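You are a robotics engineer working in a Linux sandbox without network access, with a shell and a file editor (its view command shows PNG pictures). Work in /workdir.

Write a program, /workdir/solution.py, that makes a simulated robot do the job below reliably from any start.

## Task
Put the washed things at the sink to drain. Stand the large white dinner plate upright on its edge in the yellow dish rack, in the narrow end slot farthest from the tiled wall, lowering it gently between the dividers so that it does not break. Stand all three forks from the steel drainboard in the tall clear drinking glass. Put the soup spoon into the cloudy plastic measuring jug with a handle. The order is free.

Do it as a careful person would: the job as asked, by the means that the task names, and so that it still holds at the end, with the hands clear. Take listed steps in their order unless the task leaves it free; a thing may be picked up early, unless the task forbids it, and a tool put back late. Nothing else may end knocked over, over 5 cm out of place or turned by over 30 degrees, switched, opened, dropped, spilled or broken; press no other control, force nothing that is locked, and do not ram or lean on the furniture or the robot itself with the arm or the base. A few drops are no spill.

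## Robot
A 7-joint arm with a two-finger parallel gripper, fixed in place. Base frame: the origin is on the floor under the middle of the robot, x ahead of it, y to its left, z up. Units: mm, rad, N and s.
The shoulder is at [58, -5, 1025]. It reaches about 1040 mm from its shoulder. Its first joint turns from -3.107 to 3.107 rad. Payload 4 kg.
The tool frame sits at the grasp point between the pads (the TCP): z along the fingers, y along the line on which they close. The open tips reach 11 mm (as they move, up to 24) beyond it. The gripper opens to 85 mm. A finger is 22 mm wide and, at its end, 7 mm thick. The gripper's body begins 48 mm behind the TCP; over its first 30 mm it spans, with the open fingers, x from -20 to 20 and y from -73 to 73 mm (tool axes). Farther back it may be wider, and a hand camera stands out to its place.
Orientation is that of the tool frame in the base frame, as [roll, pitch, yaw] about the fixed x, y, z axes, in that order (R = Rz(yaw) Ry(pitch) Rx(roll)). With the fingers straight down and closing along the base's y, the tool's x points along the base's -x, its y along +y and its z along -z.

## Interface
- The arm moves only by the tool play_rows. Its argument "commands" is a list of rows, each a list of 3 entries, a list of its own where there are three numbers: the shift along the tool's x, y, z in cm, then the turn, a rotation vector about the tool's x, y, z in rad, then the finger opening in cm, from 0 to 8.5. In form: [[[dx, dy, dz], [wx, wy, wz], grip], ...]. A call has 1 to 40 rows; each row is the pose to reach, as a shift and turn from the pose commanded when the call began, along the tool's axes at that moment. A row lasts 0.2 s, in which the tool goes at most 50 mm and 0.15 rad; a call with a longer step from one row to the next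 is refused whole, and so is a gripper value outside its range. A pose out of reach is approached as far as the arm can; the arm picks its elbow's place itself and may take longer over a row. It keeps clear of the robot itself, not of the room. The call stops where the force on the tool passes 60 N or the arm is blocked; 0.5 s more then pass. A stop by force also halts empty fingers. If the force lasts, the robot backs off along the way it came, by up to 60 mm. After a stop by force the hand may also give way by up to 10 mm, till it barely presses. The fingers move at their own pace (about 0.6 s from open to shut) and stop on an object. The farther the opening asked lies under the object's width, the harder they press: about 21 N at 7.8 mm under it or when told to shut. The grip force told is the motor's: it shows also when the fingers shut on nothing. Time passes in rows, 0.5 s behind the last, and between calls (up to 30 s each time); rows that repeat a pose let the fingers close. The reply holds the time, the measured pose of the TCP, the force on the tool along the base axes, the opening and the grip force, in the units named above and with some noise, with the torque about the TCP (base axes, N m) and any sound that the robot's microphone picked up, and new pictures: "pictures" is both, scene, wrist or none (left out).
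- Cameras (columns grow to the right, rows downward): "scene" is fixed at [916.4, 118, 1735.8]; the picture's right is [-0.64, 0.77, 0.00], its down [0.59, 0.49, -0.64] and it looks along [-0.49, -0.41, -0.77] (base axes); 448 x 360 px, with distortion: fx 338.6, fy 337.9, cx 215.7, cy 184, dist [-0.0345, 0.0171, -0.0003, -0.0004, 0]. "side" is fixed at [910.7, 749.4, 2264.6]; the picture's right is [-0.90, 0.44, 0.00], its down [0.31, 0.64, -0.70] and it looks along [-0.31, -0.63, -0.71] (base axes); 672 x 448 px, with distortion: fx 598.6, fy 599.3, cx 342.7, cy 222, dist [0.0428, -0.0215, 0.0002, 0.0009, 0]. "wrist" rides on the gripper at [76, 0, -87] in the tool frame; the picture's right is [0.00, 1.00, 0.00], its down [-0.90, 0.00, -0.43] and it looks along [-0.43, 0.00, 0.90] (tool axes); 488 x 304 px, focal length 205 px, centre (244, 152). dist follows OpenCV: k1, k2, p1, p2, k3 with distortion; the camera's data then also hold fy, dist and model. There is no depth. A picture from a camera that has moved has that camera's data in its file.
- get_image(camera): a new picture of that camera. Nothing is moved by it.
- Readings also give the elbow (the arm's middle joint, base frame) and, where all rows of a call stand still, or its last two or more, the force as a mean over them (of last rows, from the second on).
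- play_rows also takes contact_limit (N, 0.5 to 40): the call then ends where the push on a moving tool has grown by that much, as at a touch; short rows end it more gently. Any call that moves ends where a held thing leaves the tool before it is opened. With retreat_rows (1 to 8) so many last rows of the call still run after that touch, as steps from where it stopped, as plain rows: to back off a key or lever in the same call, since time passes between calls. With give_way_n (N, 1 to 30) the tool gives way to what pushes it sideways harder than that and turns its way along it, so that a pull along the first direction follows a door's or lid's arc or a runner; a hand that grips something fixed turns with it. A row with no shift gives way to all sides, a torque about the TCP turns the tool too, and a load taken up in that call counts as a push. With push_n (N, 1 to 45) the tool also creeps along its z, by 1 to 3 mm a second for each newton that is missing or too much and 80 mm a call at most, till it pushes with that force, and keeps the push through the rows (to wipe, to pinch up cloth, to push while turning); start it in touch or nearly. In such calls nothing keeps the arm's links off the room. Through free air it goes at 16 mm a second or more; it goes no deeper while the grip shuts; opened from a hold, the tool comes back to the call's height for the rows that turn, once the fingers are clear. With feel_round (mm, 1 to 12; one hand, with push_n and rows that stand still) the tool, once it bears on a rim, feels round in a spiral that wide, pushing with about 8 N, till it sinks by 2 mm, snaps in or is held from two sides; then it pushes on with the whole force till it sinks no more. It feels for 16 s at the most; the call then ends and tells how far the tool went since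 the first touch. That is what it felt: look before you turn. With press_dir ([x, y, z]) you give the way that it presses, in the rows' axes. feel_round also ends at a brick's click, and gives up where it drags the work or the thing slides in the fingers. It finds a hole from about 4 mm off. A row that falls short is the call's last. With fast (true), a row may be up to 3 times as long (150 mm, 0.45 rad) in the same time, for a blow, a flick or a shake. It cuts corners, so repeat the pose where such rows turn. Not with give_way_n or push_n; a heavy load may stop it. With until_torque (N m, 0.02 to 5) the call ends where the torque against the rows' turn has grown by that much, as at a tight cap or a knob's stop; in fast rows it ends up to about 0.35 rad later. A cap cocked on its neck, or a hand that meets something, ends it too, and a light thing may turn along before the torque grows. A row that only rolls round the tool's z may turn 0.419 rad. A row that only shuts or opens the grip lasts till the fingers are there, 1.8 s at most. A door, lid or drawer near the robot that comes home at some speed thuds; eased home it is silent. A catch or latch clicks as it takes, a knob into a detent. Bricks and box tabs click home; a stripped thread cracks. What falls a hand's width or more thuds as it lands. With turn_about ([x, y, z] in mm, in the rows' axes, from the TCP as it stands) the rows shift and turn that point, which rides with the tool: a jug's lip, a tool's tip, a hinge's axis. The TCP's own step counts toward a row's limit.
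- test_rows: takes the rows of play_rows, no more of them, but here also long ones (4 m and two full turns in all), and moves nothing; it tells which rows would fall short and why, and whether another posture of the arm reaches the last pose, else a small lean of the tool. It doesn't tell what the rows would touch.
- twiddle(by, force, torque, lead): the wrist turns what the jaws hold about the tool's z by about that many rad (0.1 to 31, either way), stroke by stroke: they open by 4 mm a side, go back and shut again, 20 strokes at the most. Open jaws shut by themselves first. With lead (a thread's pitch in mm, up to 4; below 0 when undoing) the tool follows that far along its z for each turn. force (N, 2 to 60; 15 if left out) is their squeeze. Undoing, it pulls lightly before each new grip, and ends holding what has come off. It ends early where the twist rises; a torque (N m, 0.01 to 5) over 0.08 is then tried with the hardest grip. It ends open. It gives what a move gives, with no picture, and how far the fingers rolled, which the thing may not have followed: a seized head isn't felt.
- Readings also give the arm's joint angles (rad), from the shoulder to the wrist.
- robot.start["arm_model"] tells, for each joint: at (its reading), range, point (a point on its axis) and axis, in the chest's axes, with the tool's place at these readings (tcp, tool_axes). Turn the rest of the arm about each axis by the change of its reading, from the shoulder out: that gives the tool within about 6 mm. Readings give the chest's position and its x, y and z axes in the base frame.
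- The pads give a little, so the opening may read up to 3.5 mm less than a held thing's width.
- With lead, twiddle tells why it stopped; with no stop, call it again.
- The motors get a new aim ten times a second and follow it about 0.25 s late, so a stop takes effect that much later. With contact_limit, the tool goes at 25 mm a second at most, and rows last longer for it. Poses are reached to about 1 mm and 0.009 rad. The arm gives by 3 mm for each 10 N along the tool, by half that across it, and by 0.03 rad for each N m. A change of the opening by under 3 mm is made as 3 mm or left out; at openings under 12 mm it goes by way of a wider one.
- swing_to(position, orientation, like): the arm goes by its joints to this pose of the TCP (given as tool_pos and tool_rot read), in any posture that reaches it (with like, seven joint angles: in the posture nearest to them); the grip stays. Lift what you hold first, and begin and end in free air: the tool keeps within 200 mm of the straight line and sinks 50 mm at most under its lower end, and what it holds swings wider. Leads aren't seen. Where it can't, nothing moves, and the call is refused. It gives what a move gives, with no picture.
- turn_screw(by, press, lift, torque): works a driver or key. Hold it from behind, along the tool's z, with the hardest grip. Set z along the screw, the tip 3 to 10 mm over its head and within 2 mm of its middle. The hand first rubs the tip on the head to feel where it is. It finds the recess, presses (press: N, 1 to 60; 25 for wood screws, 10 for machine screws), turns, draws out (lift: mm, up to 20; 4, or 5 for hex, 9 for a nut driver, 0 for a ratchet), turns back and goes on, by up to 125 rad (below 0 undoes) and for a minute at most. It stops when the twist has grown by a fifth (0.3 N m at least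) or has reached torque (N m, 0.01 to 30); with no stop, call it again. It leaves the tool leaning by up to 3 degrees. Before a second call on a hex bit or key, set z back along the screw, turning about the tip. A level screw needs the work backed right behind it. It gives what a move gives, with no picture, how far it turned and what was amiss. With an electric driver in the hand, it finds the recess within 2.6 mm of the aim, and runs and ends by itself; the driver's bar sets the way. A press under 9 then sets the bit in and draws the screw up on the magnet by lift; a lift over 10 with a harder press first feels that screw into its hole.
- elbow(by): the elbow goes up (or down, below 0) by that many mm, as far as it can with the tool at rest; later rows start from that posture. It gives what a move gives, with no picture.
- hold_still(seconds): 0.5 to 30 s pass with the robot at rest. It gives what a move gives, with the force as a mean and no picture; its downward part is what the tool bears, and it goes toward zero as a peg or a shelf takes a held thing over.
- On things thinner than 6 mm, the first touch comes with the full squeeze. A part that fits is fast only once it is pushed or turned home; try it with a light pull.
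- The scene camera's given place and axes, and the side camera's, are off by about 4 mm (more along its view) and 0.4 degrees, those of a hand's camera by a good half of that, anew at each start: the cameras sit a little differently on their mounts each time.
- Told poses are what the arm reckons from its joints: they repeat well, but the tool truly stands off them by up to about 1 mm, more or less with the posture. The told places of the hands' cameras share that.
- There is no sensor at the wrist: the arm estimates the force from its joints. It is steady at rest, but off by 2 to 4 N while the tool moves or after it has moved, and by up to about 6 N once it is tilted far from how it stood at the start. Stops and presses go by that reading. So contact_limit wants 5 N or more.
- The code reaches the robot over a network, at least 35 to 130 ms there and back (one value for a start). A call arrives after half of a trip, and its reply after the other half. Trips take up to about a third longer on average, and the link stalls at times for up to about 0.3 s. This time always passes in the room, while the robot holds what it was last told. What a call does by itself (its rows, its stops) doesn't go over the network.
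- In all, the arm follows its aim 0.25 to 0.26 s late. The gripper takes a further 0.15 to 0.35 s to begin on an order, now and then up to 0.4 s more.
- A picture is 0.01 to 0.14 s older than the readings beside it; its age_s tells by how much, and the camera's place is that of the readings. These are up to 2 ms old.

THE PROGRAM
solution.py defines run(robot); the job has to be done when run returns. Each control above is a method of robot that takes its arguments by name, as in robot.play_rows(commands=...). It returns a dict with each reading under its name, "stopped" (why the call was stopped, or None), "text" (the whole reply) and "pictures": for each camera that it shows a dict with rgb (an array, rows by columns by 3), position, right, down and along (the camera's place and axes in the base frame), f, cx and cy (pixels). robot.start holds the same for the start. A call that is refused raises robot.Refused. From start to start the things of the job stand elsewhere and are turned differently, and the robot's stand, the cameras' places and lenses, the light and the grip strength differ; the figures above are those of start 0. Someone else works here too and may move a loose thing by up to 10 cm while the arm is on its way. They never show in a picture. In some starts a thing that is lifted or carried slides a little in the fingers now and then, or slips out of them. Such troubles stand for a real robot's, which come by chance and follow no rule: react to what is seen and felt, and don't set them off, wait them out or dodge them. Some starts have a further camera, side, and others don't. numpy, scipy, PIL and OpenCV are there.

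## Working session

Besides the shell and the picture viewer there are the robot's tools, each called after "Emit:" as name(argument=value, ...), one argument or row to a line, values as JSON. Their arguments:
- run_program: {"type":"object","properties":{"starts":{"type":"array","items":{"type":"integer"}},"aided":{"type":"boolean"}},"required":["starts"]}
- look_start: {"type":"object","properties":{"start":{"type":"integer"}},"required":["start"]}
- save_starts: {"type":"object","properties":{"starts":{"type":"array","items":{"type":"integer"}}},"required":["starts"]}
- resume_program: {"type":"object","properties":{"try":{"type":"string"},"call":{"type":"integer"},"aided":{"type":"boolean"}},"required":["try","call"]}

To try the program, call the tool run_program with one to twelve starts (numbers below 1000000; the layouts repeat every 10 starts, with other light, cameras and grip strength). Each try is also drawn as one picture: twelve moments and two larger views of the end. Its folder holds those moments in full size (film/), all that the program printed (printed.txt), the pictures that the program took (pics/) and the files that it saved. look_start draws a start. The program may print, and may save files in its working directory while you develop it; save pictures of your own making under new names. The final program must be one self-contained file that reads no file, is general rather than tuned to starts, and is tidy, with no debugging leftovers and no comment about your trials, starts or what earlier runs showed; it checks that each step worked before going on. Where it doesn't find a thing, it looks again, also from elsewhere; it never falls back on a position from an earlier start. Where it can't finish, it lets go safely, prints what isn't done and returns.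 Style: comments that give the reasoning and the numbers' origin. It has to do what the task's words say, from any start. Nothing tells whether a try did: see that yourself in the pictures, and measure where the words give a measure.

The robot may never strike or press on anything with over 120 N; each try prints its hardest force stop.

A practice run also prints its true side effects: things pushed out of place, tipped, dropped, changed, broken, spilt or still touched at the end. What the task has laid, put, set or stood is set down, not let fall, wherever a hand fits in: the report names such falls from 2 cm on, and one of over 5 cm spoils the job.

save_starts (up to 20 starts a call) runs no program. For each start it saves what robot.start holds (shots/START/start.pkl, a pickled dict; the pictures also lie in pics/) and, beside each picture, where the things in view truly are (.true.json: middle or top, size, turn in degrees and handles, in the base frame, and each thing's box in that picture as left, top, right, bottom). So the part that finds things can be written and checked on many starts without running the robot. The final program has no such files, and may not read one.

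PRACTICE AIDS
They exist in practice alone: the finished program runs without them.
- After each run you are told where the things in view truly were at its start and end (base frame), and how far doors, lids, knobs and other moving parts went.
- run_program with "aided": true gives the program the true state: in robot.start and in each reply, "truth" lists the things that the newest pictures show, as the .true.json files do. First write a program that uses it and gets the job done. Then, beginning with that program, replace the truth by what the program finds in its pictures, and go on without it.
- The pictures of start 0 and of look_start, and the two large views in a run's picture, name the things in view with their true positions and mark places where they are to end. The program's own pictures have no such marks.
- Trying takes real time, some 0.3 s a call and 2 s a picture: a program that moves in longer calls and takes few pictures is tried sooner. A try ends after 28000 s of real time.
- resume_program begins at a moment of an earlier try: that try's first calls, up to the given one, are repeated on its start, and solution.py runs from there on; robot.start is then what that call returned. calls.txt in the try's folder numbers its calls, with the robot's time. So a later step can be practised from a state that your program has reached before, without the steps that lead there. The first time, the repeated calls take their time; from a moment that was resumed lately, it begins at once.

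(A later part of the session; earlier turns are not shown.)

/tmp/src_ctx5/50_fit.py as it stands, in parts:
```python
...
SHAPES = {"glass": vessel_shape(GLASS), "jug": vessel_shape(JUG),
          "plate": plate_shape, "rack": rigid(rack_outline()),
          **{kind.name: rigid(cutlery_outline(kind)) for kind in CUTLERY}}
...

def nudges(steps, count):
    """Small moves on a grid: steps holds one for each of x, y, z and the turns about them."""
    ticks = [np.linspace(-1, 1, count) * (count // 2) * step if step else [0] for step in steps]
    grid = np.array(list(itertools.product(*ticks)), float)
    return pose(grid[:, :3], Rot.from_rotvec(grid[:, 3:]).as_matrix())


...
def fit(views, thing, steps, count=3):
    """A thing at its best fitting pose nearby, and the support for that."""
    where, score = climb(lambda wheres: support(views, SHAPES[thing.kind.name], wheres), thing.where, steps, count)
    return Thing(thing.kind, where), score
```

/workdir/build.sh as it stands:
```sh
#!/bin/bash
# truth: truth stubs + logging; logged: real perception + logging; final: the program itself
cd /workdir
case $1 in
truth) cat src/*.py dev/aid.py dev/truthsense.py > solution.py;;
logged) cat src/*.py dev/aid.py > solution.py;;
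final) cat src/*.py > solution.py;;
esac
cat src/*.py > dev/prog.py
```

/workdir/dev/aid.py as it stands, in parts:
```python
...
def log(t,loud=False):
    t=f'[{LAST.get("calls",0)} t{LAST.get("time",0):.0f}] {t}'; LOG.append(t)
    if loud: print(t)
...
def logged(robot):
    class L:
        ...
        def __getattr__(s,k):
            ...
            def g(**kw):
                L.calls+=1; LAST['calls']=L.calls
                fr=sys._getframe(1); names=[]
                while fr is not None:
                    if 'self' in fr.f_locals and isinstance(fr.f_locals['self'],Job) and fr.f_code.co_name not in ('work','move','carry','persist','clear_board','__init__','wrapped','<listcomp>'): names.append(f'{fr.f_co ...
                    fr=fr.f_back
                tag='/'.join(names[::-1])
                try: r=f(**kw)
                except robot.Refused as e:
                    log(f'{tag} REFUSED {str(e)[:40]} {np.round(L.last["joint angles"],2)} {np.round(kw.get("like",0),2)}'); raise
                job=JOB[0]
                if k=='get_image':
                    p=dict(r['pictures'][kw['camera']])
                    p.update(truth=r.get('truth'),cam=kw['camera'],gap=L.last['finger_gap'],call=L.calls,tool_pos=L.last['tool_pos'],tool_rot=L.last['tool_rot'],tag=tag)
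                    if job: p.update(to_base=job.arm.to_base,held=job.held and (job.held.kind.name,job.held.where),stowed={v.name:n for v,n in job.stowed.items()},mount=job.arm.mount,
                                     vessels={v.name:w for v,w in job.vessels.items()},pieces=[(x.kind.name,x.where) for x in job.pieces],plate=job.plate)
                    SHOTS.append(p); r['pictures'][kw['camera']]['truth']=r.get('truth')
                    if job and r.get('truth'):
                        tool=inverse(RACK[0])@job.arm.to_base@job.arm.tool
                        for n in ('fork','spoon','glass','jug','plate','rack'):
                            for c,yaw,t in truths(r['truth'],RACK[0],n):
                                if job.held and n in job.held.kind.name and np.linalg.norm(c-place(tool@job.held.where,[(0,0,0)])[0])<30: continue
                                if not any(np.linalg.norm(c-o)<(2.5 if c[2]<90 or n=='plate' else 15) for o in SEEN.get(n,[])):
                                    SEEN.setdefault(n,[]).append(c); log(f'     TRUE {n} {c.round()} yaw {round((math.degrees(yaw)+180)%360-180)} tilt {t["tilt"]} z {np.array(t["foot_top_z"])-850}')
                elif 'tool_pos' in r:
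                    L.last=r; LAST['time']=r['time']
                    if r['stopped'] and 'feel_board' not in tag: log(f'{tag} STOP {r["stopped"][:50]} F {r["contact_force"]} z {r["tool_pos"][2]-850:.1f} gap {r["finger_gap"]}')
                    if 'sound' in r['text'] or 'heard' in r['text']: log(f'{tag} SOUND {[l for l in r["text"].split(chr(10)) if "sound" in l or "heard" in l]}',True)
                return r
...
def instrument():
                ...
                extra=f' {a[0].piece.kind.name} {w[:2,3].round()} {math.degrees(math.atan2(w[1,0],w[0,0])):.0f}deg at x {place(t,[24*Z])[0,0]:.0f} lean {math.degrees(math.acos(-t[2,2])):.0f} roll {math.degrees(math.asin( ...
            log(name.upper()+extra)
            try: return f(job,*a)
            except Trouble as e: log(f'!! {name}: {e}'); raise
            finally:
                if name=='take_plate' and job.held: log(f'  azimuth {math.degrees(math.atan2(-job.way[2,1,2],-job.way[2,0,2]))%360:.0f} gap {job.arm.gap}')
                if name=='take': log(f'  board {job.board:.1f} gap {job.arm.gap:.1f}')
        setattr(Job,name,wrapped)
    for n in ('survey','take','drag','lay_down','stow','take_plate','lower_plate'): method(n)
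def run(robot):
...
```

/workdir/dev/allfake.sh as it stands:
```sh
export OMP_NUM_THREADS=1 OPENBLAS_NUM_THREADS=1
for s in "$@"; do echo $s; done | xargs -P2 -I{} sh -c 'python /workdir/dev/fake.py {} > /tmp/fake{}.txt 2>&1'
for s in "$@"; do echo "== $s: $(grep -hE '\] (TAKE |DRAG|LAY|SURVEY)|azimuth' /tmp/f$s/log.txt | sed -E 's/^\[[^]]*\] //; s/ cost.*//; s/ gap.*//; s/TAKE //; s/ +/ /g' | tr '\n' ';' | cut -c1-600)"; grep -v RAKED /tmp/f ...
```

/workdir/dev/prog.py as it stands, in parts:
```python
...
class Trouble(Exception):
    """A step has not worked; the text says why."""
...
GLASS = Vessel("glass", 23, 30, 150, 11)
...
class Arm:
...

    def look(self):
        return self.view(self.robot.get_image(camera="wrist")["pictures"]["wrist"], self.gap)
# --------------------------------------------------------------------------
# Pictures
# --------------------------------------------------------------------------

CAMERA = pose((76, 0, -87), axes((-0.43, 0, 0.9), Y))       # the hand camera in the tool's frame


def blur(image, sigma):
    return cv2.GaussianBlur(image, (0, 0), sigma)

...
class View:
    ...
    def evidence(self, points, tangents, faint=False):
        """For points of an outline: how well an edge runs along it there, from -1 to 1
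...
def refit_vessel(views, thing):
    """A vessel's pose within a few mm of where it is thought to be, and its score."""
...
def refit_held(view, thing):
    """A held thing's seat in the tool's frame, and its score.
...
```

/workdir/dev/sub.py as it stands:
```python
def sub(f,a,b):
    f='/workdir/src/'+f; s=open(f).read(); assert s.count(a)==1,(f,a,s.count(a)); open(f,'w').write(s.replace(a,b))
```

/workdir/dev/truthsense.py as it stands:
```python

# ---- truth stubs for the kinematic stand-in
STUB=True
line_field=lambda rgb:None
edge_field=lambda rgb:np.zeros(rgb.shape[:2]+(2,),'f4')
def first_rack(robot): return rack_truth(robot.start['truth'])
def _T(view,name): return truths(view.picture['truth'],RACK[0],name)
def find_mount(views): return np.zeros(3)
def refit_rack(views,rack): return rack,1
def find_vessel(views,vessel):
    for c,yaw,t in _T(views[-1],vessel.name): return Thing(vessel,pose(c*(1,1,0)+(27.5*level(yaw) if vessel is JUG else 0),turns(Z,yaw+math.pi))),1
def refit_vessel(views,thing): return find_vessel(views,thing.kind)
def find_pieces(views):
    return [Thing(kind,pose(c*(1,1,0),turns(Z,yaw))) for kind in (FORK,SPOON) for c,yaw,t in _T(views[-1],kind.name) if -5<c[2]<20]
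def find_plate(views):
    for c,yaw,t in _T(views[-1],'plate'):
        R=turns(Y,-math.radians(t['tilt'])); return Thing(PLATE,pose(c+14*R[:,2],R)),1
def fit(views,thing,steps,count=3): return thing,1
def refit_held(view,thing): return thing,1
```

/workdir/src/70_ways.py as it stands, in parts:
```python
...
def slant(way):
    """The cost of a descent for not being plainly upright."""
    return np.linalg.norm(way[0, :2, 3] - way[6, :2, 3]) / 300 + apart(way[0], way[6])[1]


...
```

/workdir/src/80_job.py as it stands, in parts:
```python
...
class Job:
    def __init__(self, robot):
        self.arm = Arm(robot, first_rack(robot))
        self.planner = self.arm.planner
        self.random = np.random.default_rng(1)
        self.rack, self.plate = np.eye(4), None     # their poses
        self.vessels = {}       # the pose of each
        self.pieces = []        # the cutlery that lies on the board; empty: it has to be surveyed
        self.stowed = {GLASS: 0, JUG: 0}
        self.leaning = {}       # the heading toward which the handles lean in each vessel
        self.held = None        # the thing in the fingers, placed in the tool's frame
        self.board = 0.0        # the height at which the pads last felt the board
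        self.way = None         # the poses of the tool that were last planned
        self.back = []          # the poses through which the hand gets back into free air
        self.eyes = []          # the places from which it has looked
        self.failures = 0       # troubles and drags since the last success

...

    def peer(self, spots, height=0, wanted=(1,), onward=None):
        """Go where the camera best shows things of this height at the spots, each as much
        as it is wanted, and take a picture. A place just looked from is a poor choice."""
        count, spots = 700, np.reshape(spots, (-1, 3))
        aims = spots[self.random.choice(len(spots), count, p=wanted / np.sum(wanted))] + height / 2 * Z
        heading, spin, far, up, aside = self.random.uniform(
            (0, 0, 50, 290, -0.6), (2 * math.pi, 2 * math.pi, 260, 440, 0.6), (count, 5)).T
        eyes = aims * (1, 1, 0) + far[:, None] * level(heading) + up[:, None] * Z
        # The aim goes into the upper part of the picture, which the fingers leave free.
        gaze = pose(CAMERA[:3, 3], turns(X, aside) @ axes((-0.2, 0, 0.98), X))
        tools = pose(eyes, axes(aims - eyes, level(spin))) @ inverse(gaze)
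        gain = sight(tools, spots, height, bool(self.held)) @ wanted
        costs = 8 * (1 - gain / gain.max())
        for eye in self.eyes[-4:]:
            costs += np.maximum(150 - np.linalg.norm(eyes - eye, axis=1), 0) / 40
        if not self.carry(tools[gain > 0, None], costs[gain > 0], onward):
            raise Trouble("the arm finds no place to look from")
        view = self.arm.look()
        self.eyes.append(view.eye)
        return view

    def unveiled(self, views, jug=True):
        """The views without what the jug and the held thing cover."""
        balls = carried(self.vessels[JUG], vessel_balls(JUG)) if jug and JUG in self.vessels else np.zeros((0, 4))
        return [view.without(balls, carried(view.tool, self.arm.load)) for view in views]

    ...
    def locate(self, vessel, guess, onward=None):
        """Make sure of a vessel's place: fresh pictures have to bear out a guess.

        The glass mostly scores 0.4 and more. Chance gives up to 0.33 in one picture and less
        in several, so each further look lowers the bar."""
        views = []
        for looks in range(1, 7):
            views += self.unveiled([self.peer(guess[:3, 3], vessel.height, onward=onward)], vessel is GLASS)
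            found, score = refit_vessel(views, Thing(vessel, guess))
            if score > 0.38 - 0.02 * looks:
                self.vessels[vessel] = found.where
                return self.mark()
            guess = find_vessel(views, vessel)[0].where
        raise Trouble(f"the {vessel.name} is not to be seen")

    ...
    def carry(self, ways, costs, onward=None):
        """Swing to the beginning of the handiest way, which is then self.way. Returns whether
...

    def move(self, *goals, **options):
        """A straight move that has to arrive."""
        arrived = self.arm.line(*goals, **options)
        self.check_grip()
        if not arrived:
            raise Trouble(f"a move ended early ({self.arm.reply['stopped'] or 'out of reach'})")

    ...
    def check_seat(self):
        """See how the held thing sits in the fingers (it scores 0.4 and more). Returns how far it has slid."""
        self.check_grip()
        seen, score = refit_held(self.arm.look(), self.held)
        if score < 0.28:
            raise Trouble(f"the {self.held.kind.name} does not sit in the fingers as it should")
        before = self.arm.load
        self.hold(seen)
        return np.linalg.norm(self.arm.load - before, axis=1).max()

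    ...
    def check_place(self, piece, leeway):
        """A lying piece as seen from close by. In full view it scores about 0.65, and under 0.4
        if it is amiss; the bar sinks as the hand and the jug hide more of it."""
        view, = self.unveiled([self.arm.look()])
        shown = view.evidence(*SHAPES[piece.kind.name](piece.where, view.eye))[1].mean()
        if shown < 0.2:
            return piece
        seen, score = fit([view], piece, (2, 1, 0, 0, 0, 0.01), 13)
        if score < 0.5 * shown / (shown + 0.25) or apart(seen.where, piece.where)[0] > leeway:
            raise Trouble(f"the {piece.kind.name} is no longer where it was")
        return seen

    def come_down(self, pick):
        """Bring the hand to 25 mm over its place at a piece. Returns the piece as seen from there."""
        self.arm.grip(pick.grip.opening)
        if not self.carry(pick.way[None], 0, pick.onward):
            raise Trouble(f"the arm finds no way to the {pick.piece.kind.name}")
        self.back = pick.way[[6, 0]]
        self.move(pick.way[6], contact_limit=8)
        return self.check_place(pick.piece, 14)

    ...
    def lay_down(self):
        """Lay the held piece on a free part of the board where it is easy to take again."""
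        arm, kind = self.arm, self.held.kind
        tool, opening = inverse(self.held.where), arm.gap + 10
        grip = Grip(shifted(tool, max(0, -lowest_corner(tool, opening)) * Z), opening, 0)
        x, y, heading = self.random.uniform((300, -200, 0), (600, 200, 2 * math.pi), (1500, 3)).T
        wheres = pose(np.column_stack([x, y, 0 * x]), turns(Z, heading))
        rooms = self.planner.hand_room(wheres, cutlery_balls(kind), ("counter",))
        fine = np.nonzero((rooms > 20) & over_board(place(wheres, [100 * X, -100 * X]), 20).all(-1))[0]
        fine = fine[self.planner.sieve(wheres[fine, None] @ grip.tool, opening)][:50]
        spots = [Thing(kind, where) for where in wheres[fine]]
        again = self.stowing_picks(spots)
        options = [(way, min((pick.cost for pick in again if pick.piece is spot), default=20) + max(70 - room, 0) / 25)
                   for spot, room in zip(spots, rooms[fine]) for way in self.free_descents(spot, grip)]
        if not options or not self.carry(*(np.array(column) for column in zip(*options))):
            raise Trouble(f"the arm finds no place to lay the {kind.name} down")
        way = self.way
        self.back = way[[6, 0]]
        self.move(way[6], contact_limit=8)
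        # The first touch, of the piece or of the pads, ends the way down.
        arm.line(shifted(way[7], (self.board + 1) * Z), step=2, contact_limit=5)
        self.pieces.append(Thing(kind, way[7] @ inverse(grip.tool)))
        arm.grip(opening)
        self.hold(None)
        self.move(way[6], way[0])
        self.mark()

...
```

```bash
cd /workdir && cat > t.py <<'E'
import sys; sys.path.insert(0,'dev')
from sub import sub
sub('50_fit.py','''def nudges(steps''','''def shown(view, thing):
    """The share of a thing's outline that is in view."""
    return view.evidence(*SHAPES[thing.kind.name](thing.where, view.eye))[1].mean()


def nudges(steps''')
sub('80_job.py','''        shown = view.evidence(*SHAPES[piece.kind.name](piece.where, view.eye))[1].mean()
        if shown < 0.2:
            return piece
        seen, score = fit([view], piece, (2, 1, 0, 0, 0, 0.01), 13)
        if score < 0.5 * shown / (shown + 0.25) or''','''        share = shown(view, piece)
        if share < 0.2:
            return piece
        seen, score = fit([view], piece, (2, 1, 0, 0, 0, 0.01), 13)
        if score < 0.5 * share / (share + 0.25) or''')
sub('80_job.py','''        self.vessels = {}       # the pose of each
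''','''        self.vessels = {}       # the pose of each
        self.astray = set()     # the vessels that a picture has failed to show at their poses
''')
sub('80_job.py','''    def peer(self, spots''','''    def look(self):
        """Take a picture, with an eye to the vessels. In full view they score 0.24 and more,
        and the place that one has been moved from mostly under 0.15."""
        view = self.arm.look()
        for vessel in itertools.starmap(Thing, self.vessels.items()):
            plain = self.unveiled([view], vessel.kind is GLASS)
            if shown(*plain, vessel) > 0.6 and refit_vessel(plain, vessel)[1] < 0.17:
                self.astray.add(vessel.kind)
        return view

    def peer(self, spots''')
sub('80_job.py','''        view = self.arm.look()
        self.eyes.append''','''        view = self.look()
        self.eyes.append''')
sub('80_job.py','''                self.vessels[vessel] = found.where
''','''                self.vessels[vessel] = found.where
                self.astray.discard(vessel)
''')
sub('80_job.py','refit_held(self.arm.look(), self.held)','refit_held(self.look(), self.held)')
sub('80_job.py','''    def move(self, *goals''','''    def descend(self, ways, costs=0.0, onward=None):
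        """Go down the handiest of these ways, to 25 mm over its end at the board."""
        if not len(ways) or not self.carry(ways, costs, onward):
            raise Trouble("the arm finds no way down to the board")
        self.look()
        for vessel in self.astray:
            self.locate(vessel, self.vessels[vessel])
            raise Trouble(f"the {vessel.name} was not where it had been")
        self.back = self.way[[6, 0]]
        self.move(self.way[6], contact_limit=8)

    def move(self, *goals''')
sub('80_job.py','''        if not self.carry(pick.way[None], 0, pick.onward):
            raise Trouble(f"the arm finds no way to the {pick.piece.kind.name}")
        self.back = pick.way[[6, 0]]
        self.move(pick.way[6], contact_limit=8)
''','''        self.descend(pick.way[None], onward=pick.onward)
''')
sub('80_job.py','''        if not options or not self.carry(*(np.array(column) for column in zip(*options))):
            raise Trouble(f"the arm finds no place to lay the {kind.name} down")
        way = self.way
        self.back = way[[6, 0]]
        self.move(way[6], contact_limit=8)
''','''        self.descend(np.array([way for way, _ in options]), np.array([cost + slant(way) for way, cost in options]))
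        way = self.way
''')
s=open('dev/aid.py').read()
s=s.replace("'__init__','wrapped'","'__init__','wrapped','look'")
s=s.replace("    for n in ('survey',","""    lk=Job.look
    def look(job):
        before=set(job.astray); v=lk(job)
        if job.astray-before: log(f'!! ASTRAY {[x.name for x in job.astray]}')
        return v
    Job.look=look
    for n in ('survey',""")
open('dev/aid.py','w').write(s)
E
python t.py; python - <<'E'
import re
s=open('/workdir/src/80_job.py').read()
s=s.replace('''        for vessel in self.astray:
            self.locate(vessel, self.vessels[vessel])
''','''        if self.astray:
            vessel = self.astray.pop()
            self.locate(vessel, self.vessels[vessel])
''')
open('/workdir/src/80_job.py','w').write(s)
E
./build.sh truth && bash dev/allfake.sh 0 9 && sed -n 1,420p src/80_job.py
```

```text
== 0: SURVEY;fork [ 470. -130.] -177deg at x -3 lean 0 roll 0 slant 0.0;
      1   File "/workdir/solution.py", line 1864, in wrapped
      1   File "/workdir/solution.py", line 1872, in look
      1   File "/workdir/solution.py", line 1883, in run
      1   File "/workdir/solution.py", line 677, in evidence
      1   File "/workdir/solution.py", line 789, in shown
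      1 AttributeError: 'NoneType' object has no attribute 'reshape'
      1 [37 t37] END pictures 13 cpu 10
      1 [37 t37] Traceback (most recent call last):
== 9: SURVEY;fork [ 511. -129.] 9deg at x -56 lean 28 roll 0 slant 0.0;
      1   File "/workdir/solution.py", line 1864, in wrapped
      1   File "/workdir/solution.py", line 1872, in look
      1   File "/workdir/solution.py", line 1883, in run
      1   File "/workdir/solution.py", line 677, in evidence
      1   File "/workdir/solution.py", line 789, in shown
      1 AttributeError: 'NoneType' object has no attribute 'reshape'
      1 [36 t37] END pictures 13 cpu 8
      1 [36 t37] Traceback (most recent call last):


# --------------------------------------------------------------------------
# The job
# --------------------------------------------------------------------------

# A way to get at a piece; onward is the posture that is to follow it.
Pick = namedtuple("Pick", "piece grip way onward cost")


class Job:
    def __init__(self, robot):
        self.arm = Arm(robot, first_rack(robot))
        self.planner = self.arm.planner
        self.random = np.random.default_rng(1)
        self.rack, self.plate = np.eye(4), None     # their poses
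        self.vessels = {}       # the pose of each
        self.astray = set()     # the vessels that a picture has failed to show at their poses
        self.pieces = []        # the cutlery that lies on the board; empty: it has to be surveyed
        self.stowed = {GLASS: 0, JUG: 0}
        self.leaning = {}       # the heading toward which the handles lean in each vessel
        self.held = None        # the thing in the fingers, placed in the tool's frame
        self.board = 0.0        # the height at which the pads last felt the board
        self.way = None         # the poses of the tool that were last planned
        self.back = []          # the poses through which the hand gets back into free air
        self.eyes = []          # the places from which it has looked
        self.failures = 0       # troubles and drags since the last success

    # ---- knowing where things are

    def mark(self, filled=False):
        """Enter the loose things among the planner's obstacles; filled: as if both vessels held something."""
        obstacles = self.planner.obstacles = fittings(self.rack)
        for vessel, where in self.vessels.items():
            obstacles[vessel.name] = [drum(where, vessel.mouth + 4, 0, vessel.height)]
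            if vessel is JUG:
                handle = place(where, JUG_HANDLE)
                obstacles[vessel.name] += [rod(a, b, 12) for a, b in zip(handle, handle[1:])]
            if filled or self.stowed[vessel]:
                obstacles["handles in " + vessel.name] = [
                    drum(where, vessel.mouth + 25, vessel.height, vessel.height + 50)]
        for piece in self.pieces:
            ends = place(piece.where, [(-88, 0, 2), (20, 0, 5), (48, 0, 0), (80, 0, 0)])
            obstacles[id(piece)] = [rod(*ends[:2], 10), rod(*ends[2:], piece.kind.stations[:, 1].max())]
        if self.plate is not None:
            obstacles["plate"] = [drum(self.plate, PLATE_RADIUS, -PLATE_DEPTH, 0)]

    def look(self):
        """Take a picture, with an eye to the vessels. In full view they score 0.24 and more,
        and the place that one has been moved from mostly under 0.15."""
        view = self.arm.look()
        for vessel in itertools.starmap(Thing, self.vessels.items()):
            plain = self.unveiled([view], vessel.kind is GLASS)
            if shown(*plain, vessel) > 0.6 and refit_vessel(plain, vessel)[1] < 0.17:
                self.astray.add(vessel.kind)
        return view

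    def peer(self, spots, height=0, wanted=(1,), onward=None):
        """Go where the camera best shows things of this height at the spots, each as much
        as it is wanted, and take a picture. A place just looked from is a poor choice."""
        count, spots = 700, np.reshape(spots, (-1, 3))
        aims = spots[self.random.choice(len(spots), count, p=wanted / np.sum(wanted))] + height / 2 * Z
        heading, spin, far, up, aside = self.random.uniform(
            (0, 0, 50, 290, -0.6), (2 * math.pi, 2 * math.pi, 260, 440, 0.6), (count, 5)).T
        eyes = aims * (1, 1, 0) + far[:, None] * level(heading) + up[:, None] * Z
        # The aim goes into the upper part of the picture, which the fingers leave free.
        gaze = pose(CAMERA[:3, 3], turns(X, aside) @ axes((-0.2, 0, 0.98), X))
        tools = pose(eyes, axes(aims - eyes, level(spin))) @ inverse(gaze)
        gain = sight(tools, spots, height, bool(self.held)) @ wanted
        costs = 8 * (1 - gain / gain.max())
        for eye in self.eyes[-4:]:
            costs += np.maximum(150 - np.linalg.norm(eyes - eye, axis=1), 0) / 40
        if not self.carry(tools[gain > 0, None], costs[gain > 0], onward):
            raise Trouble("the arm finds no place to look from")
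        view = self.look()
        self.eyes.append(view.eye)
        return view

    def unveiled(self, views, jug=True):
        """The views without what the jug and the held thing cover."""
        balls = carried(self.vessels[JUG], vessel_balls(JUG)) if jug and JUG in self.vessels else np.zeros((0, 4))
        return [view.without(balls, carried(view.tool, self.arm.load)) for view in views]

    def look_at_rack(self):
        """Find the rack and the plate that lies on it, to 2 mm.

        The first look also sets the hand camera's mount and the frame of reckoning."""
        arm, views = self.arm, []
        arm.grip(85)
        spots = place(self.rack, grid((-120, 230), (-200, 130), 40, RACK_TOP).reshape(-1, 3))
        for _ in range(3):
            views += [self.peer(spots, 0, np.ones(len(spots))) for _ in range(2)]
            if self.plate is None:
                arm.mount = arm.mount + find_mount(views)
                views = [arm.view(view.picture, view.gap) for view in views]
            (rack, rack_seen), (plate, plate_seen) = refit_rack(views, self.rack), find_plate(views)
            if rack_seen > 0.25 and plate_seen > 0.5:
                if self.plate is None:
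                    arm.reframe(arm.to_base @ rack)
                    self.plate = inverse(rack) @ plate.where
                else:
                    self.rack, self.plate = rack, plate.where
                return self.mark()
        raise Trouble("the plate is not to be seen lying on the rack")

    def locate(self, vessel, guess, onward=None):
        """Make sure of a vessel's place: fresh pictures have to bear out a guess.

        The glass mostly scores 0.4 and more. Chance gives up to 0.33 in one picture and less
        in several, so each further look lowers the bar."""
        views = []
        for looks in range(1, 7):
            views += self.unveiled([self.peer(guess[:3, 3], vessel.height, onward=onward)], vessel is GLASS)
            found, score = refit_vessel(views, Thing(vessel, guess))
            if score > 0.38 - 0.02 * looks:
                self.vessels[vessel] = found.where
                self.astray.discard(vessel)
                return self.mark()
            guess = find_vessel(views, vessel)[0].where
        raise Trouble(f"the {vessel.name} is not to be seen")

    def missing(self, vessel):
        """How many of a vessel's pieces are neither in it nor seen lying."""
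        return WANTED[vessel] - self.stowed[vessel] - sum(piece.kind.vessel is vessel for piece in self.pieces)

    def survey(self):
        """Find all that is on the drainboard. Eight pictures show each part of it about three
        times; while a piece is missing, more are taken."""
        self.arm.grip(85)
        spots = grid((BOARD_X[0] + 40, BOARD_X[1] - 30), (BOARD_Y[0] + 20, BOARD_Y[1] - 40), 35).reshape(-1, 3)
        views, wanted = [], np.ones(len(spots))
        for count in (8, 4, 4):
            for height in (GLASS.height, 0) * (count // 2):
                views.append(self.peer(spots, height, wanted))
                wanted *= 1 - 0.35 * sum(sight(views[-1].tool[None], spots, z, False)[0] for z in (0, GLASS.height))
            self.locate(JUG, find_vessel(views, JUG)[0].where)
            plain = self.unveiled(views)
            self.pieces = find_pieces(plain)
            # The strong edges of cutlery could pass for the glass's faint ones.
            for view, piece in itertools.product(plain, self.pieces):
                view.hide(carried(piece.where, cutlery_balls(piece.kind)))
            self.locate(GLASS, find_vessel(plain, GLASS)[0].where)
            if all(self.missing(vessel) <= 0 for vessel in WANTED):
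                break

    # ---- moving and holding

    def carry(self, ways, costs, onward=None):
        """Swing to the beginning of the handiest way, which is then self.way. Returns whether
        that worked. A held piece stays over the board if it can, in case it slips."""
        rules = [None]
        if self.held:
            rules.insert(0, lambda tools: over_board((tools @ self.held.where)[..., :3, 3], 20))
        self.back = []
        for rule in rules:
            number = self.arm.reach(ways, costs, rule, onward)
            self.check_grip()
            if number is not None:
                self.way = ways[number]
                return True
        return False

    def descend(self, ways, costs=0.0, onward=None):
        """Go down the handiest of these ways, to 25 mm over its end at the board."""
        if not len(ways) or not self.carry(ways, costs, onward):
            raise Trouble("the arm finds no way down to the board")
        self.look()
        if self.astray:
            vessel = self.astray.pop()
            self.locate(vessel, self.vessels[vessel])
            raise Trouble(f"the {vessel.name} was not where it had been")
        self.back = self.way[[6, 0]]
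        self.move(self.way[6], contact_limit=8)

    def move(self, *goals, **options):
        """A straight move that has to arrive."""
        arrived = self.arm.line(*goals, **options)
        self.check_grip()
        if not arrived:
            raise Trouble(f"a move ended early ({self.arm.reply['stopped'] or 'out of reach'})")

    def hold(self, thing):
        self.held = thing
        self.arm.load = np.zeros((0, 4)) if thing is None else carried(
            thing.where, plate_balls() if thing.kind is PLATE else cutlery_balls(thing.kind))

    def check_grip(self):
        """Nothing here is thinner than 2.4 mm, so shut fingers have lost their load."""
        if self.held and self.arm.gap < 1:
            name = self.held.kind.name
            self.hold(None)
            raise Trouble(f"the {name} has slipped out of the fingers")

    def check_seat(self):
        """See how the held thing sits in the fingers (it scores 0.4 and more). Returns how far it has slid."""
        self.check_grip()
        seen, score = refit_held(self.look(), self.held)
        if score < 0.28:
            raise Trouble(f"the {self.held.kind.name} does not sit in the fingers as it should")
        before = self.arm.load
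        self.hold(seen)
        return np.linalg.norm(self.arm.load - before, axis=1).max()

    def feel_board(self, tool):
        """Lower the pads until they touch the board, then ease off by a millimetre."""
        arm = self.arm
        self.move(shifted(tool, (self.board + 6) * Z), contact_limit=8)
        if arm.line(shifted(tool, (self.board - 6) * Z), step=1, contact_limit=5):
            raise Trouble("the fingers do not find the board")
        height = arm.tool[2, 3] - tool[2, 3]
        if height > self.board + 4:
            raise Trouble("the fingers have landed on something")
        self.board = height
        self.move(shifted(tool, (height + 1) * Z))

    # ---- planning for cutlery

    def free_descents(self, piece, grip, shift=(0, 0, 0)):
        """The ways down to a grip on a piece (or beside it by shift) that are free for the
        hand and, if the fingers are to close on it, for the piece on the way up."""
        planner, skip, balls = self.planner, (id(piece),), hand_balls(grip.opening)
        ways = descents(shifted(piece.where @ grip.tool, shift), planner.chain.points[1])
        ways = ways[planner.hand_room(ways, balls[PAD_BALLS:], skip).min(1) > 4]
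        ways = ways[planner.swing_room(ways[:, 0], balls) > 16]
        free = planner.hand_room(ways, balls[:PAD_BALLS], skip + ("counter",)).min(1) > 2
        if grip.opening:
            load = carried(inverse(grip.tool), cutlery_balls(piece.kind))
            room = planner.hand_room(ways, load, skip + ("counter",))
            free &= room.min(1) > np.minimum(4, room[:, -1] - 1)
        return ways[free]

    def picks(self, piece, grips, pull=None):
        """Picks of a piece that the arm can follow, with the best of these grips that have any.
        With pull, their ways go on by that shift and from there up again."""
        tools = piece.where @ np.array([grip.tool for grip in grips])[:, None]
        if pull is not None:
            tools = pose(np.outer((0, 0.5, 1), pull)) @ tools
        numbers = self.planner.sieve(tools, min(grip.opening for grip in grips), (id(piece),))
        grips = sorted((grips[k] for k in numbers), key=lambda grip: grip.cost)
        for first in range(0, len(grips), 8):
            options = [(grip, way) for grip in grips[first:first + 8] for way in self.free_descents(piece, grip)]
            if pull is not None:
                options = [(grip, np.concatenate([way, [shifted(way[-1], pull / 2)], up[::-1]])) for grip, way in options
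                           for up in self.free_descents(piece, grip, pull)]
            if options:
                number, q, cost = self.planner.postures(np.array([way for _, way in options]), hand_balls(30))
                cost += 0.5 * travel(self.arm.joints, q[:, 0])
                extra = [grip.cost + slant(way) for grip, way in options]
                if len(number):
                    return [Pick(piece, *options[k], q[n, 0], cost[n] + extra[k]) for n, k in enumerate(number)]
        return []

    def insertions(self, thing):
        """Ways of the tool that put a held piece into its vessel, and their costs.
        Each ends with the hand's way back."""
        vessel, balls = thing.kind.vessel, hand_balls(30)
        centre, inside = self.vessels[vessel][:3, 3], min(self.stowed[vessel], 2)
        skip = ("handles in " + vessel.name,)
        ways, costs = [], []
        for turn in np.radians(np.arange(-60, 61, 15) if inside else np.arange(0, 360, 15)):
            heading = turn + self.leaning.get(vessel, 0)
            # A later piece comes to stand on the heads of those before it.
            for lift in 2 + 3 * inside + np.arange(0, 13, 4):
                way = insertion(thing.kind, centre, heading, lift) @ inverse(thing.where)
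                way = np.concatenate([way, [shifted(way[-1], 70 * Z - 50 * level(heading))]])
                if (self.planner.hand_room(way, balls, skip).min() > 1
                        and self.planner.hand_room(way, balls, skip + (vessel.name,)).min() > 12):
                    ways.append(way)
                    costs.append(lift / 8 + 3 * abs(turn) * bool(inside))
                    break
        return np.reshape(ways, (-1, 5, 4, 4)), np.array(costs)

    def onward(self, thing):
        """The postures from which a held piece can go into its vessel, and their costs."""
        ways, costs = self.insertions(thing)
        number, q, cost = self.planner.postures(ways, hand_balls(30))
        return q[:, 0], cost + costs[number]

    def stowing_picks(self, pieces):
        """The picks from which these pieces can go straight into their vessels."""
        found = []
        for kind in CUTLERY:
            alike = [piece for piece in pieces if piece.kind is kind]
            for grip in stowing_grips(kind) if alike else ():
                q, cost = self.onward(Thing(kind, inverse(grip.tool)))
                for pick in (pick for piece in alike if len(q) for pick in self.picks(piece, [grip])):
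                    costs = cost + travel(pick.onward, q)
                    found.append(pick._replace(onward=q[np.argmin(costs)], cost=pick.cost + costs.min()))
        return found

    def dragging_picks(self, piece):
        """The ways to drag a piece, at best to where it can be taken from, else toward the arm."""
        planner, found, kind = self.planner, [], piece.kind
        planner.obstacles.pop(id(piece))
        for heading, far in itertools.product(np.radians(np.arange(0, 360, 30)), (40, 80, 130)):
            pull = far * piece.where[:3, :3] @ level(heading)
            path = pose(np.linspace(0, 1, 9)[:, None] * pull) @ piece.where
            room = planner.hand_room(path, cutlery_balls(kind), ("counter",))
            if room.min() > min(3, room[0] - 1) and over_board(place(path[-1], [100 * X, -100 * X]), 10).all():
                if picks := self.picks(piece, presses(kind), pull):
                    ease = min((pick.cost for pick in self.picks(Thing(kind, path[-1]), shifting_grips(kind))), default=12)
                    ease += np.linalg.norm(path[-1, :3, 3] - planner.chain.points[1]) / 60 - min(room[-1], 30) / 15
                    found += [pick._replace(onward=None, cost=pick.cost + ease) for pick in picks]
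        self.mark()
        return found

    def urgent(self):
        """The pieces that can be taken now, but no more once handles stand out of both vessels."""
        self.mark(filled=True)
        barred = [piece for piece in self.pieces if not self.picks(piece, shifting_grips(piece.kind))]
        self.mark()
        return [piece for piece in barred if self.picks(piece, shifting_grips(piece.kind))]

    def choose(self, picks):
        """The cheapest pick. After troubles chance has a say, so that not the same is tried over and over."""
        return min(picks, key=lambda pick: pick.cost + min(self.failures, 3) * self.random.random())

    # ---- handling cutlery

    def check_place(self, piece, leeway):
        """A lying piece as seen from close by. In full view it scores about 0.65, and under 0.4
        if it is amiss; the bar sinks as the hand and the jug hide more of it."""
        view, = self.unveiled([self.arm.look()])
        share = shown(view, piece)
        if share < 0.2:
            return piece
        seen, score = fit([view], piece, (2, 1, 0, 0, 0, 0.01), 13)
        if score < 0.5 * share / (share + 0.25) or apart(seen.where, piece.where)[0] > leeway:
            raise Trouble(f"the {piece.kind.name} is no longer where it was")
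        return seen

    def come_down(self, pick):
        """Bring the hand to 25 mm over its place at a piece. Returns the piece as seen from there."""
        self.arm.grip(pick.grip.opening)
        self.descend(pick.way[None], onward=pick.onward)
        return self.check_place(pick.piece, 14)

    def take(self, pick):
        """Pick a piece off the board."""
        arm, kind = self.arm, pick.piece.kind
        piece = self.come_down(pick)
        self.feel_board(piece.where @ pick.grip.tool)
        lying = shifted(self.check_place(piece, 6).where, self.board * Z)
        arm.grip(0)
        # The handles are 7 to 19 mm wide.
        if not 5 < arm.gap < pick.grip.opening - 9:
            raise Trouble(f"the fingers have shut to {arm.gap:.0f} mm, which is not the {kind.name}'s width")
        # Closing has drawn the piece into the plane between the pads.
        seat = pick.grip.tool.copy()
        seat[[0, 2], 3] = (inverse(lying) @ arm.tool)[[0, 2], 3]
        self.hold(Thing(kind, inverse(seat)))
        self.pieces = [other for other in self.pieces if other is not pick.piece]
        self.mark()
        self.move(*pick.way[[6, 0]] @ inverse(pick.way[7]) @ arm.aim, step=12)

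    def drag(self, pick):
        """Draw a piece out of a place where the hand cannot close on it. Pressed with 10 N,
        it clings to the pads and slides on the steel. The next survey shows how far it came."""
        arm = self.arm
        tool = self.come_down(pick).where @ pick.grip.tool
        self.move(shifted(tool, 10 * Z), contact_limit=8)
        if arm.line(shifted(tool, -7 * Z), step=1, contact_limit=5):
            raise Trouble(f"the fingers do not find the {pick.piece.kind.name}")
        ahead, *up = pick.way[[9, 10, -1]] @ inverse(pick.way[7]) @ arm.aim
        self.move(arm.aim, ahead, step=8, push_n=10, press_dir=(-arm.aim[2, :3]).tolist())
        self.back, self.pieces = up, []
        self.move(*up, step=10)

    def lay_down(self):
        """Lay the held piece on a free part of the board where it is easy to take again."""
        arm, kind = self.arm, self.held.kind
        tool, opening = inverse(self.held.where), arm.gap + 10
        grip = Grip(shifted(tool, max(0, -lowest_corner(tool, opening)) * Z), opening, 0)
        x, y, heading = self.random.uniform((300, -200, 0), (600, 200, 2 * math.pi), (1500, 3)).T
        wheres = pose(np.column_stack([x, y, 0 * x]), turns(Z, heading))
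        rooms = self.planner.hand_room(wheres, cutlery_balls(kind), ("counter",))
        fine = np.nonzero((rooms > 20) & over_board(place(wheres, [100 * X, -100 * X]), 20).all(-1))[0]
        fine = fine[self.planner.sieve(wheres[fine, None] @ grip.tool, opening)][:50]
        spots = [Thing(kind, where) for where in wheres[fine]]
        again = self.stowing_picks(spots)
        options = [(way, min((pick.cost for pick in again if pick.piece is spot), default=20) + max(70 - room, 0) / 25)
                   for spot, room in zip(spots, rooms[fine]) for way in self.free_descents(spot, grip)]
        self.descend(np.array([way for way, _ in options]), np.array([cost + slant(way) for way, cost in options]))
        way = self.way
        # The first touch, of the piece or of the pads, ends the way down.
        arm.line(shifted(way[7], (self.board + 1) * Z), step=2, contact_limit=5)
        self.pieces.append(Thing(kind, way[7] @ inverse(grip.tool)))
        arm.grip(opening)
        self.hold(None)
        self.move(way[6], way[0])
        self.mark()

    def enter(self):
        """Bring the held piece half way into its vessel. Returns the whole way."""
        arm, kind = self.arm, self.held.kind
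        self.check_seat()
        q, cost = self.onward(self.held)
        onward = q[np.argmin(cost + travel(arm.joints, q))] if len(q) else None
        self.locate(kind.vessel, self.vessels[kind.vessel], onward)
        for _ in range(3):
            seat = self.held.where
            if not self.carry(*self.insertions(self.held)):
                raise Trouble(f"the arm cannot bring the {kind.name} into the {kind.vessel.name}")
            if self.check_seat() < 8:
                break
        path = self.way @ seat      # that of the piece, which stays as it is when the seat changes
        self.back = self.way[1::-1]
        self.move(*path[:2] @ inverse(self.held.where), step=10)
        self.check_seat()
        way = path @ inverse(self.held.where)
        self.back = way[2::-1]
        self.move(way[1], way[2], contact_limit=6)
        return way

    def stow(self):
        """Stand the held piece in its vessel."""
        arm, vessel = self.arm, self.held.kind.vessel
        way = self.enter()
        # Only from here does the camera show the vessel again. It mostly scores over 0.22
        # and an empty place mostly less; in doubt it is looked for anew.
```

```bash
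cd /workdir && echo "def shown(view,thing): return 1" >> dev/truthsense.py && ./build.sh truth && cp solution.py /tmp/mc/ && bash dev/allfake.sh 0 9 | cut -c1-250 && ./build.sh logged
```

```text
== 0: SURVEY;fork [ 470. -130.] -177deg at x -3 lean 0 roll 0 slant 0.0;LAY_DOWN;fork [480. -18.] 113deg at x -54 lean 42 roll 0 slant 0.0;fork [552. 32.] -85deg at x -3 lean 0 roll 0 slant 0.3;LAY_DOWN;fork [505. -3.] 96deg at x -54 lean 42 roll 0 s
      1 All done.
      1 [297 t346] END pictures 73 cpu 54
== 9: SURVEY;fork [ 511. -129.] 9deg at x -56 lean 28 roll 0 slant 0.0;fork [375. 131.] 144deg at x -3 lean 0 roll 0 slant 0.3;LAY_DOWN;fork [441. 111.] 3deg at x -54 lean 42 roll 0 slant 0.0;fork [618. 182.] 100deg at x -1 lean 23 roll -15 slant 0.3
      1 All done.
      1 [281 t314] END pictures 73 cpu 43
```

Emit:
run_program(
  starts=[79,75,70,72,74],
  aided=true,
)

```text
start 79: the program ran to its end; ended at 1230 s after 525 calls; force stops 0; side effects: none; picture: runs/016_start79/film.png
truly, at the start (base frame, mm): dinner plate middle [558.0, -248.0, 945.0], turned -135.0 degrees; dish rack's front slot top [545.0, -80.0, 861.0], turned -135.0 degrees; fork middle [347.0, -757.0, 857.0], turned -35.0 degrees; tall glass middle [369.0, -344.0, 925.0], turned -34.0 degrees; fork middle [482.0, -549.0, 857.0], turned 9.0 degrees; fork middle [202.0, -460.0, 857.0], turned -126.0 degrees; soup spoon middle [183.0, -390.0, 857.0], turned -135.0 degrees; measuring jug middle [303.0, -523.0, 915.0], turned 44.0 degrees; hood casing middle [-98.0, -788.0, 1208.0], slid to -0.0 (shut 0.0, open 420.0); dishwasher hood middle [-81.0, -804.0, 1088.0], turned to -0.0 degrees (shut 0.0, open 56.0)
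truly, at the end (base frame, mm): dinner plate middle [553.0, -99.0, 975.0], turned 55.0 degrees; dish rack's front slot top [545.0, -81.0, 861.0], turned -135.0 degrees; fork middle [365.0, -342.0, 956.0], turned 174.0 degrees; tall glass middle [369.0, -343.0, 925.0], turned -34.0 degrees; fork middle [376.0, -341.0, 956.0], turned 173.0 degrees; fork middle [384.0, -343.0, 956.0], turned 173.0 degrees; soup spoon middle [341.0, -517.0, 944.0], turned 150.0 degrees; measuring jug middle [303.0, -523.0, 915.0], turned 45.0 degrees; dish rack middle [655.0, -191.0, 900.0], turned -135.0 degrees; spray gun lever middle [863.0, -222.0, 1258.0], turned to -0.0 degrees (shut 0.0, open 11.0); spray hose middle [762.0, -184.0, 1506.0]; spray gun middle [897.0, -215.0, 1282.0], turned -135.0 degrees
truly, parts that move: hood casing slides from 0 (shut) to 420 (open) mm: -0 at the start, -0 to -0 on the way, -0 at the end; dishwasher hood turns from 0 (shut) to 56 (open) degrees: -0 at the start, -0 to -0 on the way, -0 at the end; spray gun lever turns from 0 (shut) to 11 (open) degrees: -0 at the start, -0 to -0 on the way, -0 at the end; mixer tap lever turns from 0 (shut) to 48 (open) degrees: 0 at the start, 0 to 0 on the way, 0 at the end
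Trouble: the fork is no longer where it was.
Trouble: the fork has slipped out of the fingers.
Trouble: the fork does not sit in the fingers as it should.
[338 t796] <genexpr>/advance/stow/enter/locate/peer SOUND ['heard: thud']
Trouble: the spoon has slipped out of the fingers.
All done.
[525 t1230] END pictures 147 cpu 262

start 75: the program ran to its end; ended at 885 s after 354 calls; force stops 0; side effects: none; picture: runs/016_start75/film.png
truly, at the start (base frame, mm): dinner plate middle [523.0, -283.0, 945.0], turned -135.0 degrees; dish rack's front slot top [510.0, -116.0, 861.0], turned -135.0 degrees; fork middle [284.0, -565.0, 857.0], turned -135.0 degrees; tall glass middle [329.0, -395.0, 925.0], turned -160.0 degrees; fork middle [238.0, -519.0, 857.0], turned -135.0 degrees; fork middle [73.0, -576.0, 857.0], turned 154.0 degrees; soup spoon middle [148.0, -425.0, 857.0], turned -135.0 degrees; measuring jug middle [305.0, -699.0, 915.0], turned 72.0 degrees
truly, at the end (base frame, mm): dinner plate middle [520.0, -133.0, 975.0], turned 55.0 degrees; dish rack's front slot top [510.0, -116.0, 861.0], turned -135.0 degrees; fork middle [343.0, -401.0, 956.0], turned 161.0 degrees; tall glass middle [329.0, -395.0, 925.0], turned -160.0 degrees; fork middle [326.0, -395.0, 956.0], turned 161.0 degrees; fork middle [335.0, -398.0, 956.0], turned 161.0 degrees; soup spoon middle [330.0, -691.0, 943.0], turned 135.0 degrees; measuring jug middle [305.0, -699.0, 915.0], turned 72.0 degrees; dish rack middle [620.0, -226.0, 900.0], turned -135.0 degrees; spray gun lever middle [828.0, -257.0, 1258.0], turned to -0.0 degrees (shut 0.0, open 11.0); spray hose middle [727.0, -220.0, 1506.0]; spray gun middle [861.0, -251.0, 1282.0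], turned -135.0 degrees
truly, parts that move: spray gun lever turns from 0 (shut) to 11 (open) degrees: -0 at the start, -0 to -0 on the way, -0 at the end; mixer tap lever turns from 0 (shut) to 48 (open) degrees: 0 at the start, 0 to 0 on the way, 0 at the end; dishwasher hood turns from 0 (shut) to 56 (open) degrees: -0 at the start, -0 to -0 on the way, -0 at the end; hood casing slides from 0 (shut) to 420 (open) mm: -0 at the start, -0 to -0 on the way, -0 at the end
Trouble: the fork is no longer where it was.
All done.
[354 t885] END pictures 97 cpu 207

start 70: the program ran to its end; ended at 791 s after 328 calls; force stops 0; side effects: none; picture: runs/016_start70/film.png
truly, at the start (base frame, mm): dinner plate middle [594.0, -283.0, 945.0], turned -135.0 degrees; dish rack's front slot top [580.0, -116.0, 861.0], turned -135.0 degrees; fork middle [322.0, -639.0, 857.0], turned 140.0 degrees; tall glass middle [422.0, -462.0, 925.0], turned 105.0 degrees; fork middle [214.0, -610.0, 857.0], turned 138.0 degrees; fork middle [266.0, -466.0, 857.0], turned 48.0 degrees; soup spoon middle [219.0, -425.0, 857.0], turned -135.0 degrees; measuring jug middle [515.0, -620.0, 915.0], turned -65.0 degrees
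truly, at the end (base frame, mm): dinner plate middle [592.0, -131.0, 975.0], turned 55.0 degrees; dish rack's front slot top [580.0, -116.0, 861.0], turned -135.0 degrees; fork middle [424.0, -469.0, 956.0], turned 108.0 degrees; tall glass middle [422.0, -462.0, 925.0], turned 105.0 degrees; fork middle [421.0, -461.0, 955.0], turned 108.0 degrees; fork middle [427.0, -477.0, 956.0], turned 108.0 degrees; soup spoon middle [534.0, -670.0, 945.0], turned 106.0 degrees; measuring jug middle [515.0, -621.0, 915.0], turned -65.0 degrees; dish rack middle [691.0, -226.0, 900.0], turned -135.0 degrees; spray gun lever middle [898.0, -257.0, 1258.0], turned to -0.0 degrees (shut 0.0, open 11.0); spray hose middle [797.0, -220.0, 1506.0]; spray gun middle [932.0, -251.0, 1282.0], turned -135.0 degrees
truly, parts that move: spray gun lever turns from 0 (shut) to 11 (open) degrees: -0 at the start, -0 to -0 on the way, -0 at the end; mixer tap lever turns from 0 (shut) to 48 (open) degrees: 0 at the start, 0 to 0 on the way, 0 at the end; dishwasher hood turns from 0 (shut) to 56 (open) degrees: -0 at the start, -0 to -0 on the way, -0 at the end; hood casing slides from 0 (shut) to 420 (open) mm: -0 at the start, -0 to -0 on the way, -0 at the end
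Trouble: the fork is no longer where it was.
All done.
[328 t791] END pictures 85 cpu 157

start 72: the program ran to its end; ended at 645 s after 281 calls; force stops 0; side effects: none; picture: runs/016_start72/film.png
truly, at the start (base frame, mm): dinner plate middle [558.0, -248.0, 945.0], turned -135.0 degrees; dish rack's front slot top [545.0, -81.0, 861.0], turned -135.0 degrees; fork middle [472.0, -601.0, 857.0], turned -79.0 degrees; tall glass middle [332.0, -284.0, 925.0], turned 122.0 degrees; fork middle [254.0, -450.0, 857.0], turned 41.0 degrees; fork middle [154.0, -555.0, 857.0], turned -48.0 degrees; soup spoon middle [183.0, -390.0, 857.0], turned -135.0 degrees; measuring jug middle [638.0, -575.0, 915.0], turned 134.0 degrees
truly, at the end (base frame, mm): dinner plate middle [552.0, -100.0, 975.0], turned 55.0 degrees; dish rack's front slot top [545.0, -81.0, 861.0], turned -135.0 degrees; fork middle [347.0, -280.0, 956.0], turned -174.0 degrees; tall glass middle [331.0, -282.0, 925.0], turned 120.0 degrees; fork middle [339.0, -283.0, 956.0], turned -176.0 degrees; fork middle [330.0, -282.0, 956.0], turned -176.0 degrees; soup spoon middle [642.0, -563.0, 943.0], turned 160.0 degrees; measuring jug middle [638.0, -575.0, 915.0], turned 134.0 degrees; dish rack middle [655.0, -191.0, 900.0], turned -135.0 degrees; spray gun lever middle [863.0, -222.0, 1258.0], turned to -0.0 degrees (shut 0.0, open 11.0); spray hose middle [762.0, -185.0, 1506.0]; spray gun middle [897.0, -216.0, 1282.0], turned -135.0 degrees
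truly, parts that move: spray gun lever turns from 0 (shut) to 11 (open) degrees: -0 at the start, -0 to -0 on the way, -0 at the end; mixer tap lever turns from 0 (shut) to 48 (open) degrees: 0 at the start, 0 to 0 on the way, 0 at the end; dishwasher hood turns from 0 (shut) to 56 (open) degrees: -0 at the start, -0 to -0 on the way, -0 at the end; hood casing slides from 0 (shut) to 420 (open) mm: -0 at the start, -0 to -0 on the way, -0 at the end
All done.
[281 t645] END pictures 75 cpu 133

start 74: the program ran to its end; ended at 2562 s after 1053 calls; force stops 0; side effects: none; picture: runs/016_start74/film.png
truly, at the start (base frame, mm): dinner plate middle [594.0, -212.0, 945.0], turned -135.0 degrees; dish rack's front slot top [580.0, -45.0, 861.0], turned -135.0 degrees; fork middle [325.0, -616.0, 857.0], turned -105.0 degrees; tall glass middle [418.0, -330.0, 925.0], turned -173.0 degrees; fork middle [409.0, -469.0, 857.0], turned 122.0 degrees; fork middle [176.0, -446.0, 857.0], turned -123.0 degrees; soup spoon middle [283.0, -247.0, 857.0], turned 41.0 degrees; measuring jug middle [616.0, -529.0, 915.0], turned -145.0 degrees
truly, at the end (base frame, mm): dinner plate middle [588.0, -64.0, 975.0], turned 55.0 degrees; dish rack's front slot top [580.0, -45.0, 861.0], turned -135.0 degrees; fork middle [415.0, -343.0, 955.0], turned 74.0 degrees; tall glass middle [418.0, -330.0, 925.0], turned -173.0 degrees; fork middle [417.0, -334.0, 955.0], turned 74.0 degrees; fork middle [228.0, -362.0, 857.0], turned -129.0 degrees; soup spoon middle [616.0, -548.0, 944.0], turned 170.0 degrees; measuring jug middle [616.0, -529.0, 915.0], turned -144.0 degrees; dish rack middle [691.0, -155.0, 900.0], turned -135.0 degrees; spray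 gun lever middle [898.0, -187.0, 1258.0], turned to -0.0 degrees (shut 0.0, open 11.0); spray hose middle [797.0, -149.0, 1506.0]; spray gun middle [932.0, -180.0, 1282.0], turned -135.0 degrees
truly, parts that move: spray gun lever turns from 0 (shut) to 11 (open) degrees: -0 at the start, -0 to -0 on the way, -0 at the end; mixer tap lever turns from 0 (shut) to 48 (open) degrees: 0 at the start, 0 to 0 on the way, 0 at the end; dishwasher hood turns from 0 (shut) to 56 (open) degrees: -0 at the start, -0 to -0 on the way, -0 at the end; hood casing slides from 0 (shut) to 420 (open) mm: -0 at the start, -0 to -0 on the way, -0 at the end
Trouble: the fork has slipped out of the fingers.
Trouble: a piece of cutlery is not to be seen.
Trouble: a piece of cutlery is not to be seen.
Trouble: a piece of cutlery is not to be seen.
Trouble: a piece of cutlery is not to be seen.
Trouble: a piece of cutlery is not to be seen.
Trouble: a piece of cutlery is not to be seen.
Trouble: a piece of cutlery is not to be seen.
Trouble: a piece of cutlery is not to be seen.
Trouble: a piece of cutlery is not to be seen.
Trouble: a piece of cutlery is not to be seen.
Trouble: a piece of cutlery is not to be seen.
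Trouble: a piece of cutlery is not to be seen.
Not done: 2 of 3 forks put into the glass; 1 of 1 spoon put into the jug
[1053 t2562] END pictures 339 cpu 737
```

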